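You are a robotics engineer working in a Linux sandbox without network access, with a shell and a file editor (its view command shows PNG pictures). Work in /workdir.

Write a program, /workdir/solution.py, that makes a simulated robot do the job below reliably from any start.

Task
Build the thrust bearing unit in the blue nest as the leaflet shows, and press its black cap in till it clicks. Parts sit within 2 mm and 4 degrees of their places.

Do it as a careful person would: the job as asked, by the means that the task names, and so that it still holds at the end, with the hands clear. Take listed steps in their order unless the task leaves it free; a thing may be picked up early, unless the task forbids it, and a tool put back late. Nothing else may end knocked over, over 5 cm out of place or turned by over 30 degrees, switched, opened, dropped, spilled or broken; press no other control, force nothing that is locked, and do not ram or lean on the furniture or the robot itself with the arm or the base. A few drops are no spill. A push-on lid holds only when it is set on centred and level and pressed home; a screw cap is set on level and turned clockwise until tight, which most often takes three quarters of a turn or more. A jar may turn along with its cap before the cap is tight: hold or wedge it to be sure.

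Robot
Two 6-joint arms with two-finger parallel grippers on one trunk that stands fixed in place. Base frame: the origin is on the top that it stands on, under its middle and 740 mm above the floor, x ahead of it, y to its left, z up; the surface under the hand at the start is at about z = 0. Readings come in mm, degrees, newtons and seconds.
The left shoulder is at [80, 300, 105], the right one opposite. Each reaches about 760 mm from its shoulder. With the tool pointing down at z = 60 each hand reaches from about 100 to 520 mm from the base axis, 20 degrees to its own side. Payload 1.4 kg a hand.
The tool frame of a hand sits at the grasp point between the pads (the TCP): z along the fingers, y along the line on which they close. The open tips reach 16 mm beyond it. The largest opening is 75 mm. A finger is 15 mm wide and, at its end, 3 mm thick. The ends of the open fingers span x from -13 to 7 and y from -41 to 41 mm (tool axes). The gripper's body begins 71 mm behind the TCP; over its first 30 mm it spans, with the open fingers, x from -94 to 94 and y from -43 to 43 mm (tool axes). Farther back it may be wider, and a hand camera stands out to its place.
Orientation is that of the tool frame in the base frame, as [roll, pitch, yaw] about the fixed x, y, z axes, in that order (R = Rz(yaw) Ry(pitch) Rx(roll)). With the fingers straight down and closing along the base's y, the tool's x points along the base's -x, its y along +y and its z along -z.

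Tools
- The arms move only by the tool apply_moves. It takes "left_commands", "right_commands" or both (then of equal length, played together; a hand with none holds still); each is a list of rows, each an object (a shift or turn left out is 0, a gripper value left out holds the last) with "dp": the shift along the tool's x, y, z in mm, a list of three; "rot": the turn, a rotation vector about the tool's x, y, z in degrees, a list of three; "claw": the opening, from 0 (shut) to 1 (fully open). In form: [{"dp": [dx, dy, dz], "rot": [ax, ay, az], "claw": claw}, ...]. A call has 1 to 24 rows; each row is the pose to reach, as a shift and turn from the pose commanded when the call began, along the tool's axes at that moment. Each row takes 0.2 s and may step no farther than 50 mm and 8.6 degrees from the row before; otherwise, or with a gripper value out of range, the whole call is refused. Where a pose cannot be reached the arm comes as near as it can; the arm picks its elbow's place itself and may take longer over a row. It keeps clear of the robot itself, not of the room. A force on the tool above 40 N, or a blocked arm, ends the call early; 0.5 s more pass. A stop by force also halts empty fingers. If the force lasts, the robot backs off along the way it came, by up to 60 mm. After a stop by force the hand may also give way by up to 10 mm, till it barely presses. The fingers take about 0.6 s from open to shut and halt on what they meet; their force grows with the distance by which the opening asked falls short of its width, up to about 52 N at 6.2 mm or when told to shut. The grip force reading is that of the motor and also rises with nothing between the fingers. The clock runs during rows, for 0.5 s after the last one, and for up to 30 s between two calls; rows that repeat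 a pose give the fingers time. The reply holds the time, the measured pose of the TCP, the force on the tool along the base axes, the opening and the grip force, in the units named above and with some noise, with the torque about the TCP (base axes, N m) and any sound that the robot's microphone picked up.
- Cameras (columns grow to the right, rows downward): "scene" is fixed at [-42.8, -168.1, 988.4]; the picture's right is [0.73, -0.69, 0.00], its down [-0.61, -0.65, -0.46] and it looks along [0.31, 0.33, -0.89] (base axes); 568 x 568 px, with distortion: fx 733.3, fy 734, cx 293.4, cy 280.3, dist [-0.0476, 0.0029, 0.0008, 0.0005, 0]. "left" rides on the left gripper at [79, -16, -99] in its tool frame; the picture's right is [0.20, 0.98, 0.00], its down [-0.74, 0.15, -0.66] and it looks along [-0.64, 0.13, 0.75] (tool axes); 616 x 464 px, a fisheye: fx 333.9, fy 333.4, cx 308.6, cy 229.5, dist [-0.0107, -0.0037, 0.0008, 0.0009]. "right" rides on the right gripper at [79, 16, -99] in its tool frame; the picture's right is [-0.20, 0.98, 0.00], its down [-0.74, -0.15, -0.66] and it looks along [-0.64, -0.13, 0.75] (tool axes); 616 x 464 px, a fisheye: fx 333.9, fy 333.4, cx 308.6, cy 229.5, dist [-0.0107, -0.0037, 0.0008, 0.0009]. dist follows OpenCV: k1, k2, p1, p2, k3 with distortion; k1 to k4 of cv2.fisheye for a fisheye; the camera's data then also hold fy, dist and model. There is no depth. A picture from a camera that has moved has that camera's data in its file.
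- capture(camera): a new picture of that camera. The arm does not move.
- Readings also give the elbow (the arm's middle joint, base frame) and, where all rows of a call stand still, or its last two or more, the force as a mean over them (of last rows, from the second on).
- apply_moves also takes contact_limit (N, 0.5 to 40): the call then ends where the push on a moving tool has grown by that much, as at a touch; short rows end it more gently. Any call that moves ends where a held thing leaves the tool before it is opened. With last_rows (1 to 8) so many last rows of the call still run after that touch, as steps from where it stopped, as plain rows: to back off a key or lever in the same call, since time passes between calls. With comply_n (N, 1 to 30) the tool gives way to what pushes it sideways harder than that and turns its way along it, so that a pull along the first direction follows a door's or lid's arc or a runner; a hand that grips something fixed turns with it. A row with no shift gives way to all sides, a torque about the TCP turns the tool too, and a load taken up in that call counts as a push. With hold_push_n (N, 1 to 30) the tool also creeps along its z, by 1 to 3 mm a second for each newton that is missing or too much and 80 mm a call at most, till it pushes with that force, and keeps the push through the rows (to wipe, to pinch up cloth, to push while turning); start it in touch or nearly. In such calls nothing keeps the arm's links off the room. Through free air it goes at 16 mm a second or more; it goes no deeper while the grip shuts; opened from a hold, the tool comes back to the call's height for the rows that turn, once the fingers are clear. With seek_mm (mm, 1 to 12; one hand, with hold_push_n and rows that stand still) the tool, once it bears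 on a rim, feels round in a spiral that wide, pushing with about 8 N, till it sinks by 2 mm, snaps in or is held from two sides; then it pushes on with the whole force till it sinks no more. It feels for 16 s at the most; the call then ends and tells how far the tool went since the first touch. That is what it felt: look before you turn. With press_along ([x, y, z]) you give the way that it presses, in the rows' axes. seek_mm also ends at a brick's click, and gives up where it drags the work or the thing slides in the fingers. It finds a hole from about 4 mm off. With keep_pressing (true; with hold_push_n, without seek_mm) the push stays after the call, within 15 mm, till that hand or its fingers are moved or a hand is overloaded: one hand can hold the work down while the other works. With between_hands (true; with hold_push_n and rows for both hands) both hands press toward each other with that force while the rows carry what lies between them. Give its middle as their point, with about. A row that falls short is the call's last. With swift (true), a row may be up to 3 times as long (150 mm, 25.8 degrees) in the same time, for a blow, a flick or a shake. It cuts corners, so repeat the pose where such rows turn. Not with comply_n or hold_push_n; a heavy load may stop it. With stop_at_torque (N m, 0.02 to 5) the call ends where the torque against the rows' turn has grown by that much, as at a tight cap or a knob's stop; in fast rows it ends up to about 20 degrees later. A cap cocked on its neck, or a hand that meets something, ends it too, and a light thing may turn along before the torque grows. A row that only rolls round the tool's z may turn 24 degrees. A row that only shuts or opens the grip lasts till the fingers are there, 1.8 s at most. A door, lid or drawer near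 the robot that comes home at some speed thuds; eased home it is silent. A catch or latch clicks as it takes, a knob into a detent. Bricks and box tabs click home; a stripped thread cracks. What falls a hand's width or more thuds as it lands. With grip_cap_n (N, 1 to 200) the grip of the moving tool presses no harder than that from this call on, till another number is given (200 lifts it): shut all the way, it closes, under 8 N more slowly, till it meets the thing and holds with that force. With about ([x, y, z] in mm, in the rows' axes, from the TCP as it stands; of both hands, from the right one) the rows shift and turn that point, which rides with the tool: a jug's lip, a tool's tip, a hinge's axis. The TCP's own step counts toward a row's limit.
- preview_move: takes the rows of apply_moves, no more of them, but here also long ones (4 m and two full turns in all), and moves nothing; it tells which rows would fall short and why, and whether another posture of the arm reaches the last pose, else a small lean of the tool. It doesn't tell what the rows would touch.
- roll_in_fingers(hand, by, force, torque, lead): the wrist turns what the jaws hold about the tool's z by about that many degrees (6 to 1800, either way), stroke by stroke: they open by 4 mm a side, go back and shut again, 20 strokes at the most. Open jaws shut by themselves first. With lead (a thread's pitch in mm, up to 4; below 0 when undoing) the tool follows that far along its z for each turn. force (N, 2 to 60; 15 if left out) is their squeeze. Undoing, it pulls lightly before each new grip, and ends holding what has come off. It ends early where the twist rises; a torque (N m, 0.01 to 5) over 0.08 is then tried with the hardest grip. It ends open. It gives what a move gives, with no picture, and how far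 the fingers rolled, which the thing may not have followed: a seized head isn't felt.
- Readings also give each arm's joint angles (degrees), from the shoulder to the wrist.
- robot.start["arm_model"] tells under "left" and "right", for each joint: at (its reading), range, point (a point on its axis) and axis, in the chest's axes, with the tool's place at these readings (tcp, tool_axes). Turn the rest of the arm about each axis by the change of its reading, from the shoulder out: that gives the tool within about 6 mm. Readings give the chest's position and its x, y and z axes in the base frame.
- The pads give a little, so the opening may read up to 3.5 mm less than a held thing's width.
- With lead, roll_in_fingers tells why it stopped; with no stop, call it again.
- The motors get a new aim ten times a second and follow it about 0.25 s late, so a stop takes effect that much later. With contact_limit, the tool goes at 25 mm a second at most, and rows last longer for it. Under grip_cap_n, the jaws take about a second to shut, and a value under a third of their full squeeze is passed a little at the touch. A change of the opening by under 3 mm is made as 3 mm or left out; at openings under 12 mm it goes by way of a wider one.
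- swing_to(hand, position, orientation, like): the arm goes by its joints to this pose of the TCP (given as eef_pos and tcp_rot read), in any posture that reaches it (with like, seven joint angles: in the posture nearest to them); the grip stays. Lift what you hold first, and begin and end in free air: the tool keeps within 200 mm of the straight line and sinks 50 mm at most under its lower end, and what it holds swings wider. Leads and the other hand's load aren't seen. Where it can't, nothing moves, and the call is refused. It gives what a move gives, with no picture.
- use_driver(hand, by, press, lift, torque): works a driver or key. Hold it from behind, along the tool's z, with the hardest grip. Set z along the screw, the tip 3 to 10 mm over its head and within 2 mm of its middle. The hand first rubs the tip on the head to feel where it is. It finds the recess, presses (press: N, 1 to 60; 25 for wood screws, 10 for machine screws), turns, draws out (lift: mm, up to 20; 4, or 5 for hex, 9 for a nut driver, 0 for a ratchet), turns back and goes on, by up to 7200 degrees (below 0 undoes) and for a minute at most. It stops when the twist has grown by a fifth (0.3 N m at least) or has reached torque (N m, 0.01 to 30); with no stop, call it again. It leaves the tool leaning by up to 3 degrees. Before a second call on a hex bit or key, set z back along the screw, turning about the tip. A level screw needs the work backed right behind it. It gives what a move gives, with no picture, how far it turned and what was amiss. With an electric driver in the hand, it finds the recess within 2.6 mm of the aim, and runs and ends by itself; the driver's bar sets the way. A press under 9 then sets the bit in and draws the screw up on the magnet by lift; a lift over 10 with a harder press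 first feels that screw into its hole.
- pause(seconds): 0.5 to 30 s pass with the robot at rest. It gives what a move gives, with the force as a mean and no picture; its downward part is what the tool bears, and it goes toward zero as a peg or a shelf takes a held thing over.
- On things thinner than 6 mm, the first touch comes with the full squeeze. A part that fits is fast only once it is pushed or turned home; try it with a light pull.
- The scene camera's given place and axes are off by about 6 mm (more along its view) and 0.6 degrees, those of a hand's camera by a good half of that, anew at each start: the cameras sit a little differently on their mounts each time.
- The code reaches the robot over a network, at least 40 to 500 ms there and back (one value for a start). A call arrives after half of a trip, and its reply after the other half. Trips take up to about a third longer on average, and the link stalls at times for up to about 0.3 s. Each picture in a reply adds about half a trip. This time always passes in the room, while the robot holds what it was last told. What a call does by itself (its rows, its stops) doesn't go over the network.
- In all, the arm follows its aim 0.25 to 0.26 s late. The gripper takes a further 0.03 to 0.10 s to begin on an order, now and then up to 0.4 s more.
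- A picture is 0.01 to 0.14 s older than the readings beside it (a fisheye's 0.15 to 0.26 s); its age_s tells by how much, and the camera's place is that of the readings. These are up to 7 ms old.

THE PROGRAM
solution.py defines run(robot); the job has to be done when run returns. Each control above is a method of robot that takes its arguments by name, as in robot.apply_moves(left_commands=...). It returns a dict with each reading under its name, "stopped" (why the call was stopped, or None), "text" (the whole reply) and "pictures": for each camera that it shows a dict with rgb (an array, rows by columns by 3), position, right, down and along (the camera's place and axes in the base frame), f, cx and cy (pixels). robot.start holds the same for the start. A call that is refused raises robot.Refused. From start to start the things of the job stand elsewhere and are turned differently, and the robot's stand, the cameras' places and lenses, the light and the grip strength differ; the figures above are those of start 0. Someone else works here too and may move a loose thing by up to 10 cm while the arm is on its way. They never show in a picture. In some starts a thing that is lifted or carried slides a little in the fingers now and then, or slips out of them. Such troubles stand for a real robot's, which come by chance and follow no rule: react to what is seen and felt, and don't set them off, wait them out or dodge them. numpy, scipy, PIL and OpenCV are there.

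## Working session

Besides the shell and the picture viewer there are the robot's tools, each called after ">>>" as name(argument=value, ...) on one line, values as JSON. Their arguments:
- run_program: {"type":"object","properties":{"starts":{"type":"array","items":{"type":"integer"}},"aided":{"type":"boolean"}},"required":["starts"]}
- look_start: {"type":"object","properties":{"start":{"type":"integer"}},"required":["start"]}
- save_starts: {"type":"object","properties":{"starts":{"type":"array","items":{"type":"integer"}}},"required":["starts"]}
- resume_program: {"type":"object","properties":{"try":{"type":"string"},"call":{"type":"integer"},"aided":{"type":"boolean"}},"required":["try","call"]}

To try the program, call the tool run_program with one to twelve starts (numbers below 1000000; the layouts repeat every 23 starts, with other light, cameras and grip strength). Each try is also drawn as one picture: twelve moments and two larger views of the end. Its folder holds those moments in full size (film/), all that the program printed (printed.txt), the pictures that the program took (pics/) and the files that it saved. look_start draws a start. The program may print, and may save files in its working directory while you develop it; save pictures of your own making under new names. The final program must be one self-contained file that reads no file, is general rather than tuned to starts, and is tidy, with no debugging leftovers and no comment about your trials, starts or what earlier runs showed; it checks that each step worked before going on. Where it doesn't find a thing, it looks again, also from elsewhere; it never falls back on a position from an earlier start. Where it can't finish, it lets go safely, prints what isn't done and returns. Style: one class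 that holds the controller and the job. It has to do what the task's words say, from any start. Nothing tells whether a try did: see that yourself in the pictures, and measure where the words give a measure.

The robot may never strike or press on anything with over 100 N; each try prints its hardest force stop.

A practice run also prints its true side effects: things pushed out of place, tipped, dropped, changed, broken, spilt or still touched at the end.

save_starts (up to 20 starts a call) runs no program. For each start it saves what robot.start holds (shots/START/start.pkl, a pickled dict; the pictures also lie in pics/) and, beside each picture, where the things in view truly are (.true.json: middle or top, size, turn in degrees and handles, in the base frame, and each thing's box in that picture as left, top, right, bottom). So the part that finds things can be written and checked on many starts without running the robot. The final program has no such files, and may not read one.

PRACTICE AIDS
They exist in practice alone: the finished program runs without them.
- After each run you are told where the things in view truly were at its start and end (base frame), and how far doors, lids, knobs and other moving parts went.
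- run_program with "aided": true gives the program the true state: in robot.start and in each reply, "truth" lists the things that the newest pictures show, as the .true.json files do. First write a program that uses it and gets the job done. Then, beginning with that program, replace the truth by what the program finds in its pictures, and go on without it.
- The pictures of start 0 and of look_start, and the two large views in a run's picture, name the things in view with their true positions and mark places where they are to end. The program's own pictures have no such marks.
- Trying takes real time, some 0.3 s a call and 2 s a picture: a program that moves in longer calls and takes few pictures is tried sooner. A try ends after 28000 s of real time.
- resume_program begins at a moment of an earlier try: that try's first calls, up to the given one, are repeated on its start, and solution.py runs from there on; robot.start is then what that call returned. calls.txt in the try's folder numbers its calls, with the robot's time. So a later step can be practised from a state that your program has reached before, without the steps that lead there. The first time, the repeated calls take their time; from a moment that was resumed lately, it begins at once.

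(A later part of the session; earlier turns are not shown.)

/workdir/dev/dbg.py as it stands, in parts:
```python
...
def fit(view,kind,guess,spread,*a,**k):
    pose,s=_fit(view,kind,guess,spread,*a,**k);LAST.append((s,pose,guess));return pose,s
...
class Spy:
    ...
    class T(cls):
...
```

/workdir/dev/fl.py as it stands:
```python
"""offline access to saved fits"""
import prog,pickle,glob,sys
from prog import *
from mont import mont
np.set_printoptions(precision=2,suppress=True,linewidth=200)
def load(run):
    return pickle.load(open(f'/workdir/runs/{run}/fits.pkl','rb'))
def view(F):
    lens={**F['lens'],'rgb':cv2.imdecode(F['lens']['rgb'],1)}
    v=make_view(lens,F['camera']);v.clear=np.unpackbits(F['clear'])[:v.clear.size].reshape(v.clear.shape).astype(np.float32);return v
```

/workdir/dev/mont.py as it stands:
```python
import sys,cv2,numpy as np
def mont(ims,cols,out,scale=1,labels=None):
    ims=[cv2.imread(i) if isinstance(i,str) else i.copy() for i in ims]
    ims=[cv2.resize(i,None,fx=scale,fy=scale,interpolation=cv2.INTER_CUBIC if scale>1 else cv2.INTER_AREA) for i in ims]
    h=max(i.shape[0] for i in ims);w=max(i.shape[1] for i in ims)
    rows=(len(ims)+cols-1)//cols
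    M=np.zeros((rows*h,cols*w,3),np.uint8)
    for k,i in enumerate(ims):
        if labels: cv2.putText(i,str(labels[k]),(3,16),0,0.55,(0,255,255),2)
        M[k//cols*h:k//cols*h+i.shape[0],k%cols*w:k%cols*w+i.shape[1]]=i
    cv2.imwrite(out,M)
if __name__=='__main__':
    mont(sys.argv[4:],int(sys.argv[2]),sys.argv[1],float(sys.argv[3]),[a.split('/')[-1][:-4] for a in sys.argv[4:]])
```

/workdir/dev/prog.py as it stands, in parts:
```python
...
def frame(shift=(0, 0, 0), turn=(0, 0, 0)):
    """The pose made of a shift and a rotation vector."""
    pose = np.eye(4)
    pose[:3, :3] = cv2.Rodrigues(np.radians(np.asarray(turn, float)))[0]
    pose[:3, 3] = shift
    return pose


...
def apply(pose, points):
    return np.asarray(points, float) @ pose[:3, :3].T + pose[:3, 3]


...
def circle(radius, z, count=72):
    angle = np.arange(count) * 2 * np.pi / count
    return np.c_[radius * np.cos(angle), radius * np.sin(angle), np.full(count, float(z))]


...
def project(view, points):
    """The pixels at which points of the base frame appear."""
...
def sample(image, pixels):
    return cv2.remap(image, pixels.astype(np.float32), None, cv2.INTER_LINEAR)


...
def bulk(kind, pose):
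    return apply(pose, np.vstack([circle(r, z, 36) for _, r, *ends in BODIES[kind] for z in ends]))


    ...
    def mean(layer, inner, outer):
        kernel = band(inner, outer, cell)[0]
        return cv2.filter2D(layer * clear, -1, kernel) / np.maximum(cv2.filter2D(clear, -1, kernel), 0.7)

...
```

View /workdir/dev/v.png

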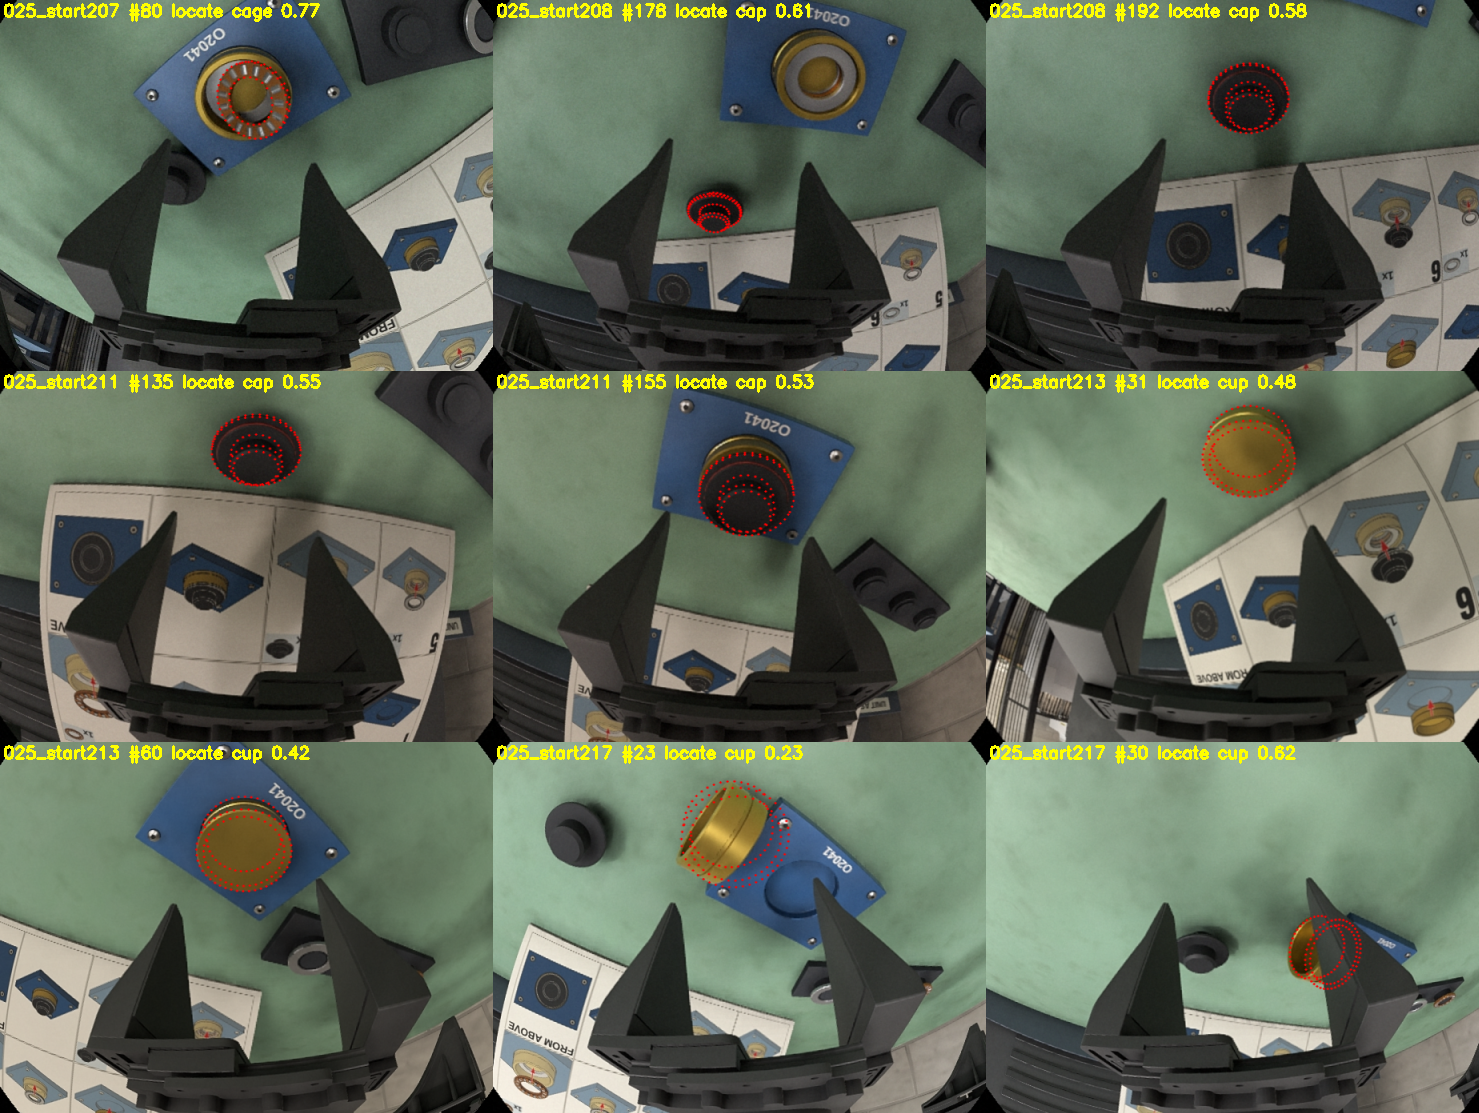

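```bash
cd /workdir/dev; awk '/LOCATE#135/,/REL.*cap down/' ../runs/025_start211/log.txt | grep "cap sup" | cut -c1-90 | head -6;  awk '/LOCATE#38/,/REL.*cup down/' ../runs/025_start213/log.txt | grep "cup sup" | cut -c1-90 | head -5; cat > zz.py <<'E'
from fl import *
ims=[];lab=[]
for a in sys.argv[1:]:
    r,s,ns=a.split(':');C=load(f'{r}_start{s}')
    for n in ns.split(','):
        F=[f for f in C if f['n']==int(n)][0];v=view(F);uv=project(v,bulk(F['kind'],F['pose']));size=420
        c=(uv.min(0)+uv.max(0))/2;rr=(uv.max(0)-uv.min(0)).max()/2+12;k=size/2/rr
        im=cv2.warpAffine(v.lens['rgb'][...,::-1].astype(np.uint8),np.array([[k,0,size/2-k*c[0]],[0,k,size/2-k*c[1]]]),(size,size),flags=cv2.INTER_CUBIC)
        ims.append(((im*(2.6 if F['kind']=='cap' else 1.2)).clip(0,255)).astype(np.uint8));lab.append(s+'#'+n)
mont(ims,4,'v.png',1,lab)
E
python3 zz.py 025:211:136,137,138 025:208:227 025:213:39,41,14 025:217:23
```

```text
    fit#136 c306 cap sup 0.54 at [404.1  79.5   1.4] tilt [0.1 2.9] d [ 1.  -0.4  1.1] [-0
    fit#137 c308 cap sup 0.52 at [404.   79.4   1.3] tilt [1.  2.6] d [-0.2  0.  -0.2] [ 0
    fit#138 c310 cap sup 0.48 at [403.3  80.    1. ] tilt [1.  2.4] d [-0.   0.9 -0.3] [ 0
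    fit#139 c317 cap sup 0.46 at [403.6  80.5   1.3] tilt [1.1 2.5] d [0.5 0.1 0.4] [0.  0
    fit#140 c321 cap sup 0.55 at [404.2  80.4  51.9] tilt [1.5 2.4] d [ 1.3 -0.1 -0.5] [-0
    fit#141 c324 cap sup 0.53 at [265.4 148.3  53. ] tilt [-2.   4.1] d [ 0.7 -0.  -0.3] [
    fit#39 c80 cup sup 0.51 at [437.1   4.3   3.3] tilt [-3.5  0.2] d [0.5 2.5 0.7] [-0.  
    fit#40 c82 cup sup 0.51 at [435.8   5.    3.6] tilt [-3.6  0.2] d [0.8 1.2 0.4] [-0. -
    fit#41 c84 cup sup 0.49 at [434.9   5.    4. ] tilt [-3.6  0.3] d [0.  1.  0.4] [-0.1 
    fit#42 c93 cup sup 0.50 at [434.9   5.1   3.8] tilt [-3.6  0.3] d [ 0.  -0.1 -0.2] [ 0
    fit#43 c102 cup sup 0.50 at [434.9   5.1   4.2] tilt [-3.6  0.3] d [0.  0.  0.4] [-0. 
```

View /workdir/dev/v.png

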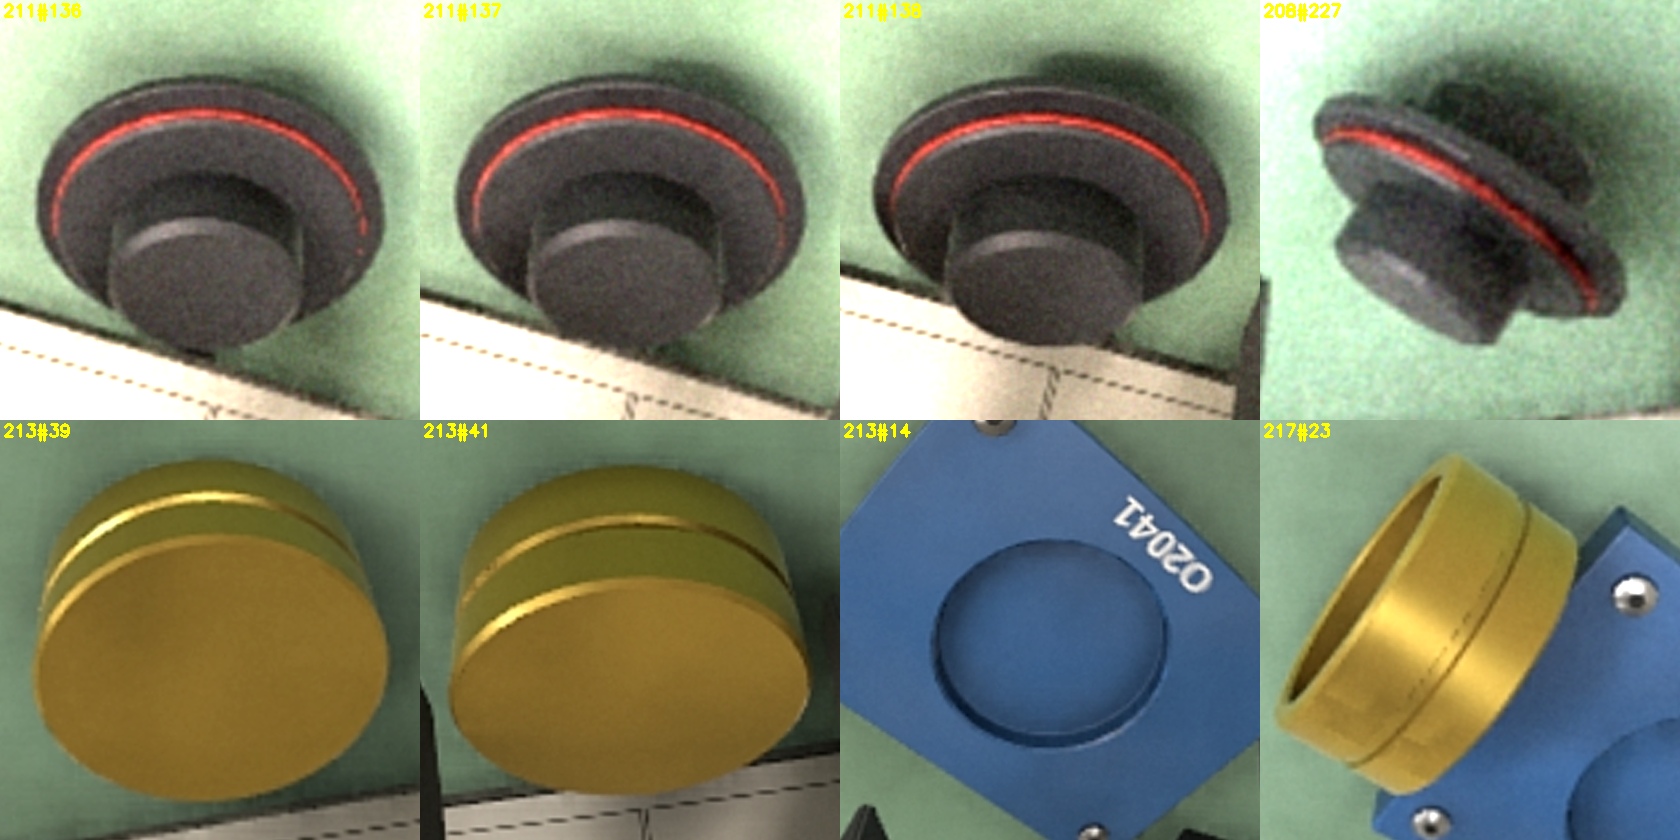

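```bash
cd /workdir/dev; cat > t3.py <<'E'
from fl import *
import dbg
def radial(F,kind,mid,rs,zs):
    v=view(F);g=F['pose']@frame((0,0,mid),(0,180,0))@frame((0,0,-mid))
    pose,s=fit(v,kind,g,(3,3,3,2,2,.01),10)
    G=norm(np.stack(np.gradient(v.vivid,axis=(0,1)),-1).reshape(*v.clear.shape,6),axis=-1).astype(np.float32)
    e=(inv(pose)@v.camera)[:2,3];e/=norm(e);out=np.zeros((len(zs),len(rs)))
    for i,z in enumerate(zs):
        for j,r in enumerate(rs):
            P=circle(r,z,120);P=P[P[:,:2]@e>-.1*r];out[i,j]=np.sqrt(sample(G,project(v,apply(pose,P))[None])).mean()
    return out,pose,s,v
for run,kind,mid,ns in(('025_start211','cap',16.5,(135,136,137,138,140)),('025_start213','cup',13.5,(31,38,39,40,41,43))):
    C=load(run);rs=np.arange(10,31,.2);zs=np.arange(-2,20,.2);T=0
    for n in ns:
        o,pose,s,v=radial([f for f in C if f['n']==n][0],kind,mid,rs,zs);T=T+o/len(ns);print(round(s,2),end=' ')
    pk=(T==cv2.dilate(T,np.ones((7,7))));print(kind,sorted([(round(float(T[i,j]),2),round(float(rs[j]),1),round(float(zs[i]),1)) for i,j in zip(*np.nonzero(pk))],reverse=True)[:12])
E
python3 t3.py
```

```text
0.72 0.75 0.69 0.65 0.73 cap [(4.32, 25.6, 13.0), (4.19, 26.6, 11.2), (4.17, 28.8, 17.6), (4.1, 24.2, 12.6), (2.82, 15.0, 0.8), (2.41, 10.0, 6.0), (2.26, 14.6, -2.0), (2.23, 15.4, 10.8), (2.22, 14.2, 12.6), (2.13, 21.6, -0.8), (2.13, 21.4, -2.0), (2.08, 23.8, 0.6)]
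0.9 0.94 0.95 0.95 0.89 0.91 cup [(5.14, 30.2, 0.4), (5.04, 30.4, 13.2), (4.7, 29.8, 11.6), (4.41, 29.6, -1.2), (2.92, 30.8, 19.8), (1.68, 11.6, 19.8), (1.14, 10.0, -0.2), (1.14, 10.0, -2.0), (1.13, 25.6, -2.0), (1.13, 10.0, 12.6), (1.12, 24.2, -0.8), (1.12, 22.4, 1.6)]
```

```bash
cd /workdir/dev; wc -l src/*.py; cat src/a_geo.py; cat src/b_vis.py
```

```text
   72 src/a_geo.py
  275 src/b_vis.py
   63 src/c_arm.py
  680 src/d_job.py
 1090 total
"""Builds the thrust bearing unit in the blue nest: cup, washer, roller cage, washer, cap.

Lengths are in mm, angles in degrees, poses are 4 x 4 matrices.
"""
from contextlib import suppress
from itertools import product
from types import SimpleNamespace

import cv2
import numpy as np
from numpy.linalg import inv, norm
from scipy.spatial.transform import Rotation

HANDS = ("left", "right")
ORDER = ("cup", "washer", "cage", "washer", "cap")

# Things, from the middle of their foot: round edges as (radius, z), and the
# bodies that hide them as (inner radius, outer radius, lowest z, highest z).
EDGES = {
    "nest": [(31.0, 13.0), (30.6, 6.0)],
    "cup": [(30.0, 26.3), (25.4, 26.4), (25.4, 8.0), (30.0, 0.6)],
    "washer": [(24.9, 4.1), (15.3, 4.1), (24.9, 0.4)],
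    "cage": [(24.5, 5.0), (15.2, 5.0), (24.5, 1.2)],
    "cap": [(28.5, 18.3), (28.5, 15.4), (16.0, 18.7), (16.0, 30.3), (13.7, 33.0), (14.5, 0.8)],
}
BODIES = {
    "nest": [(30.6, 48.0, 0, 13.0)],
    "cup": [(25.4, 30.0, 0, 27.0), (-1, 30.0, 0, 8.0)],
    "washer": [(15.2, 25.0, 0, 4.5)],
    "cage": [(15.1, 24.5, 1.0, 5.0)],
    "cap": [(-1, 28.5, 15.0, 18.7), (-1, 16.0, 17.0, 30.3), (-1, 14.0, 0, 33.0)],
}
FACE_HEIGHT = {"cup": 8.0, "washer": 4.5, "cage": 5.0, "cap": 18.7}
NEST_HALF, NEST_TOP = (62.0, 48.0), 13.0
PEG_SHOULDER = 22.0
SHEET_HALF, SHEET_LENGTH, SHEET_LEAN = 210.0, 300.0, 61.5

# One finger in the tool's axes, y from its pad: its outline as the camera sees it, and its bulk.
FINGER_LINE = np.array([(-19.4, 0.18, 0), (-10.6, 0, 9), (-4.4, 0.05, 16), (6, 0.16, 16),
                        (6, 2.9, 16), (5.8, 5.0, 5), (5.8, 6.75, -5)])
FINGER_BULK = np.vstack([FINGER_LINE, [(-70, 0, -55), (-70, 25, -55), (6, 0, -60), (6, 24, -45)]])


def frame(shift=(0, 0, 0), turn=(0, 0, 0)):
    """The pose made of a shift and a rotation vector."""
    pose = np.eye(4)
    pose[:3, :3] = cv2.Rodrigues(np.radians(np.asarray(turn, float)))[0]
    pose[:3, 3] = shift
    return pose


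def turn_of(pose):
    return Rotation.from_matrix(pose[:3, :3]).as_rotvec(degrees=True)


def apply(pose, points):
    return np.asarray(points, float) @ pose[:3, :3].T + pose[:3, 3]


def ramp(value, zero, one):
    return np.clip((value - zero) / (one - zero), 0, 1)


def circle(radius, z, count=72):
    angle = np.arange(count) * 2 * np.pi / count
    return np.c_[radius * np.cos(angle), radius * np.sin(angle), np.full(count, float(z))]


def lattice(*axes):
    return np.stack(np.meshgrid(*axes, indexing="ij"), -1).astype(float)


def camera_of(picture):
    axes = Rotation.from_matrix(np.transpose([picture["right"], picture["down"], picture["along"]]))
    return frame(picture["position"], axes.as_rotvec(degrees=True))


def make_view(picture, camera):
    """A picture made ready for measuring; its colours are told relative to the green bench."""
    rgb = picture["rgb"].astype(np.float32)
    log = np.log(cv2.GaussianBlur(rgb, (0, 0), 0.8) + 8)
    tone = log @ np.float32([[1 / 3, 1, 0.5], [1 / 3, 0, -1], [1 / 3, -1, 0.5]])
    bench = (tone[..., 2] < -0.11) & (log.argmax(-1) == 1)
    tone -= np.median(tone[bench] if bench.any() else tone.reshape(-1, 3), 0)
    grey = rgb.mean(-1, keepdims=True)
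    return SimpleNamespace(lens=picture, camera=camera, tone=tone,
                           vivid=cv2.GaussianBlur(2 * rgb - grey, (0, 0), 0.7),
                           clear=np.ones(rgb.shape[:2], np.float32))


def project(view, points):
    """The pixels at which points of the base frame appear."""
    x, y, z = np.moveaxis(apply(inv(view.camera), points), -1, 0)
    lens, k = view.lens, view.lens["dist"]
    if lens["model"] == "fisheye":
        r = np.hypot(x, y) + 1e-9
        t = np.arctan2(r, z)
        scale = t * np.polyval([k[3], k[2], k[1], k[0], 1], np.minimum(t * t, 2)) / r
        u, v = x * scale, y * scale
    else:
        a, b = x / np.maximum(z, 50), y / np.maximum(z, 50)
        r = np.minimum(a * a + b * b, 0.6)
        scale = np.polyval([k[4], k[1], k[0], 1], r)
        u = a * scale + 2 * k[2] * a * b + k[3] * (r + 2 * a * a)
        v = b * scale + 2 * k[3] * a * b + k[2] * (r + 2 * b * b)
    return np.stack([lens["f"] * u + lens["cx"], lens["fy"] * v + lens["cy"]], -1)


def sample(image, pixels):
    return cv2.remap(image, pixels.astype(np.float32), None, cv2.INTER_LINEAR)


def cover(view, points, margin=0):
    """The mask of the picture's part that the hull of these points covers."""
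    mask = np.zeros_like(view.clear)
    hull = cv2.convexHull(np.rint(project(view, points)).astype(np.int32).reshape(-1, 2))
    cv2.fillConvexPoly(mask, hull, 1.0)
    if margin:
        cv2.polylines(mask, [hull], True, float(margin > 0), 2 * abs(margin))
    return mask


def without(view, *masks):
    """The view with these parts of it left out."""
    return SimpleNamespace(**{**vars(view), "clear": view.clear * (1 - np.max(masks, 0))})


def bulk(kind, pose):
    return apply(pose, np.vstack([circle(r, z, 36) for _, r, *ends in BODIES[kind] for z in ends]))


def colours(tone):
    """How well each pixel's colour suits each kind of thing, from 0 to 1."""
    light, warm, pale = np.moveaxis(tone, -1, 0)
    grey = ramp(pale, 0.06, 0.12) * ramp(abs(warm), 0.4, 0.25)
    return {"nest": ramp(warm, -0.2, -0.35) * ramp(pale, 0.03, 0.1),
            "cup": ramp(warm, 0.3, 0.5) * ramp(pale, 0.12, 0.04),
            "cage": ramp(warm, 0.1, 0.3) * ramp(pale, 0.03, 0.1),
            "washer": grey * ramp(warm, 0.3, 0.15),
            "cap": grey * ramp(light, -0.1, -0.35),
            "paper": grey * ramp(light, -0.25, 0.05),
            "bench": ramp(pale, 0.12, 0.06) * ramp(abs(warm), 0.3, 0.15)}


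def tones_at(view, points):
    """The colours of those of the points that show."""
    pixels = project(view, points)[None]
    return sample(view.tone, pixels)[sample(view.clear, pixels) > 0.9]


def looks_like(view, kind, pose):
    """Whether a part lying in this pose looks like one of its kind: gold, striped with rollers, holed or dark."""
    face, middle = (tones_at(view, apply(pose, circle(radius, FACE_HEIGHT[kind], 120))) for radius in (20, 7))
    if min(len(face), len(middle)) < 20:
        return False
    light, warm, pale = np.median(face, 0)
    contrast = np.median(face, 0) - np.median(middle, 0)
    striped = np.median(abs(face[4:, 1] - face[:-4, 1])) > 0.15
    gold, green = warm - 4 * pale > 0.9, pale < 0.07 and warm < 0.25
    grey = warm > -0.25 and not (striped or gold or green)
    holed = norm(contrast[1:]) > 0.12
    return {"cup": gold, "cage": striped, "cap": grey and light < -0.2 and not holed,
            "washer": grey and (holed or contrast[0] > 0.25 and light > -0.55)}[kind]


def band(inner, outer, cell):
    """A kernel that takes the mean over a ring, and the direction of each of its cells."""
    steps = np.arange(-int(outer / cell) - 1, int(outer / cell) + 2) * cell
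    x, y = np.moveaxis(lattice(steps, steps), -1, 0)
    weight = ramp(abs(np.hypot(x, y) - (inner + outer) / 2) - (outer - inner) / 2, cell / 2, -cell / 2)
    return weight / weight.sum(), np.arctan2(y, x)


def spot(view, kind, foot, centre, half):
    """Places of a level patch that look like the thing by colour and outline: (score, position), best first."""
    cell = 1.5
    hole, radius, _, top = BODIES[kind][0]
    points = lattice(*[c + np.arange(-h - 70, h + 70, cell) for c, h in zip(centre, half)], [foot + top])[:, :, 0]
    pixels = project(view, points)
    tone, clear = sample(view.tone, pixels), cv2.erode(sample(view.clear, pixels), None)
    colour = colours(tone)[kind]

    def mean(layer, inner, outer):
        kernel = band(inner, outer, cell)[0]
        return cv2.filter2D(layer * clear, -1, kernel) / np.maximum(cv2.filter2D(clear, -1, kernel), 0.7)

    smooth = cv2.GaussianBlur(tone * np.float32([1, 0.7, 1.5]), (0, 0), 0.8)
    gx, gy = np.gradient(smooth, axis=(0, 1))
    power = (gx * gx + gy * gy).sum(-1) + 0.04 ** 2
    along, across = clear * (gx * gx - gy * gy).sum(-1) / power, clear * (2 * gx * gy).sum(-1) / power

    def roundness(r):
        kernel, angle = band(r - 1, r + 1, cell)
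        return cv2.filter2D(along, -1, kernel * np.cos(2 * angle)) + cv2.filter2D(across, -1, kernel * np.sin(2 * angle))

    if kind == "nest":
        score = (mean(colour, 32, 46) - 1.5 * mean(colour, 80, 90)).clip(0) * (0.6 + 0.4 * roundness(hole))
    elif kind in ("cup", "cap"):
        score = (mean(colour, -2, radius - 3) - 0.7 * mean(colour, 38, 44)).clip(0) * (0.25 + roundness(radius))
    else:
        score = np.sqrt(mean(colour, hole + 2, radius - 2).clip(0)) * (roundness(radius) + roundness(hole)) / 2
    peaks = (score == cv2.dilate(score, np.ones((21, 21)))) & (score > 0.2)
    return sorted(zip(score[peaks], points[peaks] - (0, 0, top)), key=lambda peak: -peak[0])


def along_sides(corners, spacing):
    """Points along a chain of straight edges, and the edges' directions there."""
    points, ways = [], []
    for a, b in zip(corners, corners[1:]):
        shares = np.linspace(0, 1, int(norm(b - a) / spacing) + 3)[1:-1]
        points += [a + share * (b - a) for share in shares]
        ways += [(b - a) / norm(b - a)] * len(shares)
    return np.array(points), np.array(ways)


def outline(kind, eye):
    """Points and directions of the edges of a thing that show from eye, all in its own axes."""
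    if kind == "fingers":
        points, ways = along_sides(FINGER_LINE + (0, 37.5, 0), 1.3)
        return np.vstack([points, points * (1, -1, 1)]), np.vstack([ways, ways * (1, -1, 1)])
    points = np.vstack([circle(r, z, int(3 * r)) for r, z in EDGES[kind]])
    ways = np.cross((0, 0, 1), points) / norm(points[:, :2], axis=1, keepdims=True)
    rays = (eye - points) / norm(eye - points, axis=1, keepdims=True)
    probes = points[:, None] + rays[:, None] * np.arange(1.5, 70, 0.7)[:, None]
    r, z = norm(probes[..., :2], axis=-1), probes[..., 2]
    shows = np.ones(len(points), bool)
    for inner, outer, low, high in BODIES[kind]:
        shows &= ~((r > inner + 0.3) & (r < outer - 0.4) & (z > low + 0.3) & (z < high - 0.3)).any(1)
    points, ways = points[shows], ways[shows]
    if kind == "nest":
        corners = np.array([(1, 1, 0), (-1, 1, 0), (-1, -1, 0), (1, -1, 0), (1, 1, 0)]) * (*NEST_HALF, 0)
        foot, way = along_sides(corners, 4)
        near = np.cross(eye - foot, way)[:, 2] > 0
        points, ways = np.vstack([points, foot + (0, 0, NEST_TOP), foot[near]]), np.vstack([ways, way, way[near]])
    return points, ways


def nearest_edges(view, pixels, normals, reach):
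    """For every half pixel along each normal: where the nearest edge lies, and how plain it is."""
    steps = np.arange(-reach - 1.5, reach + 1.6, 0.5)
    lines = pixels[:, None] + steps[:, None] * normals[:, None]
    sideways = (normals[:, ::-1] * (1, -1))[:, None]
    profile = np.mean([sample(view.vivid, lines + k * sideways) for k in (-2, -1, 0, 1, 2)], 0)
    slope = norm(profile[:, 4:] - profile[:, :-4], axis=-1)
    before, here, after, steps = slope[:, :-2], slope[:, 1:-1], slope[:, 2:], steps[3:-3]
    faint = 2 + 0.03 * profile[:, 3:-3].mean(-1)
    plain = ramp(here, faint, 3 * faint) * (here >= before) * (here > after)
    places = steps + 0.25 * np.clip((before - after) / np.minimum(before - 2 * here + after, -1e-6), -1, 1)
    cost = abs(steps[:, None] - steps).astype(np.float32) + np.where(plain > 0, 2 - 2 * plain, 99)[:, None]
    nearest = cost.argmin(-1)
    return np.take_along_axis(places, nearest, 1), np.take_along_axis(plain, nearest, 1)


def fit(view, kind, guess, spread, reach=14):
    """Lays a thing's edges on those of the picture.

    spread is the doubt in the guess along and about its own axes. Gives the pose and
    the share of the visible edges that the picture bears out.
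    """
    rng = np.random.default_rng(0)
    prior = np.diag(1 / np.square(spread, dtype=float))
    change, support = np.zeros(6), 0.0

    def posed(x):
        return guess @ frame(x[:3], x[3:])

    for reach, tries in ((reach, 150), (5, 30), (3, 1)):
        points, ways = outline(kind, (inv(posed(change)) @ view.camera)[:3, 3])
        pixels = project(view, apply(posed(change), points))
        shows = sample(view.clear, pixels[None])[0] > 0.99
        if shows.sum() < 20:
            return guess, 0.0
        points, ways, pixels = points[shows], ways[shows], pixels[shows]
        normals = (project(view, apply(posed(change), points + 0.1 * ways)) - pixels)[:, ::-1] * (1, -1)
        normals /= norm(normals, axis=1, keepdims=True)
        slopes = np.transpose([((project(view, apply(posed(change + step), points)) - pixels) * normals).sum(1) / 0.01
                               for step in 0.01 * np.eye(6)])
        places, plain = nearest_edges(view, pixels, normals, reach)
        count, rows = len(points), np.arange(len(points))
        scatter = inv(prior + slopes.T @ slopes / (count * (reach / 3.5) ** 2))
        moves = rng.multivariate_normal(np.zeros(6), scatter, tries, method="cholesky")
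        moves[0] = 0
        for width in np.geomspace(reach / 4, 0.6, 8):
            shifts = moves @ slopes.T
            cells = np.rint(2 * (shifts.clip(-reach, reach) + reach)).astype(int)
            misses = places[rows, cells] - shifts
            weights = plain[rows, cells] / (1 + (misses / width) ** 2) ** 2 * 150 / count
            pull = (weights * misses) @ slopes - (change + moves) @ prior
            moves += np.linalg.solve((slopes.T * weights[:, None]) @ slopes + prior, pull[..., None])[..., 0]
        supports = (plain[rows, cells] * np.exp(-0.5 * (misses / 0.8) ** 2)).mean(1)
        best = np.argmax(supports - 0.004 * ((change + moves) ** 2 @ prior).sum(1))
        change, support = change + moves[best], supports[best]
    return posed(change), support


def sheet_points(across, up):
    """Points of the leaflet's sheet; its axes are x backward and y along its foot."""
    lean = np.radians(SHEET_LEAN)
    return lattice(up, across).reshape(-1, 2) @ [[np.cos(lean), 0, np.sin(lean)], [0, 1, 0]]


def paper_in(view):
    """How much each pixel looks like printed paper; below zero for all else, most so for the bench."""
    tint, light = colours(view.tone), view.tone[..., 0]
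    detail = cv2.blur(abs(light - cv2.blur(light, (9, 9))) * view.clear, (31, 31))
    printed = ramp(detail / np.maximum(cv2.blur(view.clear, (31, 31)), 0.1), 0.015, 0.045)
    return cv2.GaussianBlur((tint["paper"] * printed - 0.2 - tint["bench"]) * view.clear, (0, 0), 2)


def find_leaflet(overviews, hand_views):
    """The leaflet's pose: where a sheet has most paper inside its border, least outside, and hides no bare bench."""
    scene, paper = overviews[0], np.mean([paper_in(view) for view in overviews], 0)
    across, up = np.linspace(10 - SHEET_HALF, SHEET_HALF - 10, 10), np.linspace(10, SHEET_LENGTH - 10, 6)
    inside = sheet_points(across, up)
    layers = [(scene, paper, inside), (scene, -paper, sheet_points(across, [0]) - (12, 0, 0)),
              (scene, -paper.clip(-0.3), sheet_points([-SHEET_HALF - 12, SHEET_HALF + 12], up)),
              (scene, -paper.clip(0), sheet_points(across, [SHEET_LENGTH + 40]))]
    for view in hand_views:
        bare = cv2.blur(colours(view.tone)["bench"] * view.clear, (7, 7))
        layers.append((view, -2 * cv2.erode(bare, np.ones((35, 35))), inside))

    def placed(points):
        flat = (points[:, 0] + 1j * points[:, 1]) * np.exp(1j * np.radians(tries[:, 2:])) + tries @ [[1], [1j], [0]]
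        return np.stack([flat.real, flat.imag, np.broadcast_to(points[:, 2], flat.shape)], -1)

    rng = np.random.default_rng(0)
    tries = rng.uniform((200, -450, -85), (800, 450, 85), (30000, 3))
    tries[:, 2] += np.degrees(np.arctan2(tries[:, 1], tries[:, 0]))
    for scatter in (30, 20, 12, 8, 5, 3, 0):
        middle, beside, over, _ = np.moveaxis(placed(sheet_points([0, 1], [150, 151])), 1, 0)
        ray = scene.camera[:3, 3] - middle
        facing = (np.cross(over - middle, beside - middle) * ray).sum(1) / norm(ray, axis=1)
        score = sum(sample(layer, project(view, placed(points))).sum(1) for view, layer, points in layers)
        best = tries[np.argsort(-score * facing.clip(0, 0.75))[:200]]
        tries = np.repeat(best, 25, 0) + rng.normal(size=(5000, 3)) * scatter * (1, 1, 0.3)
    return frame((*best[0, :2], 0), (0, 0, best[0, 2]))


def shadow(view, balls):
    """The mask of what balls (x, y, z, radius) hide."""
    mask = np.zeros_like(view.clear)
    sizes = view.lens["f"] * balls[:, 3] / norm(balls[:, :3] - view.camera[:3, 3], axis=1)
    for pixel, size in zip(project(view, balls[:, :3]), sizes):
        cv2.circle(mask, (int(pixel[0]), int(pixel[1])), int(size), 1.0, -1)
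    return mask
```

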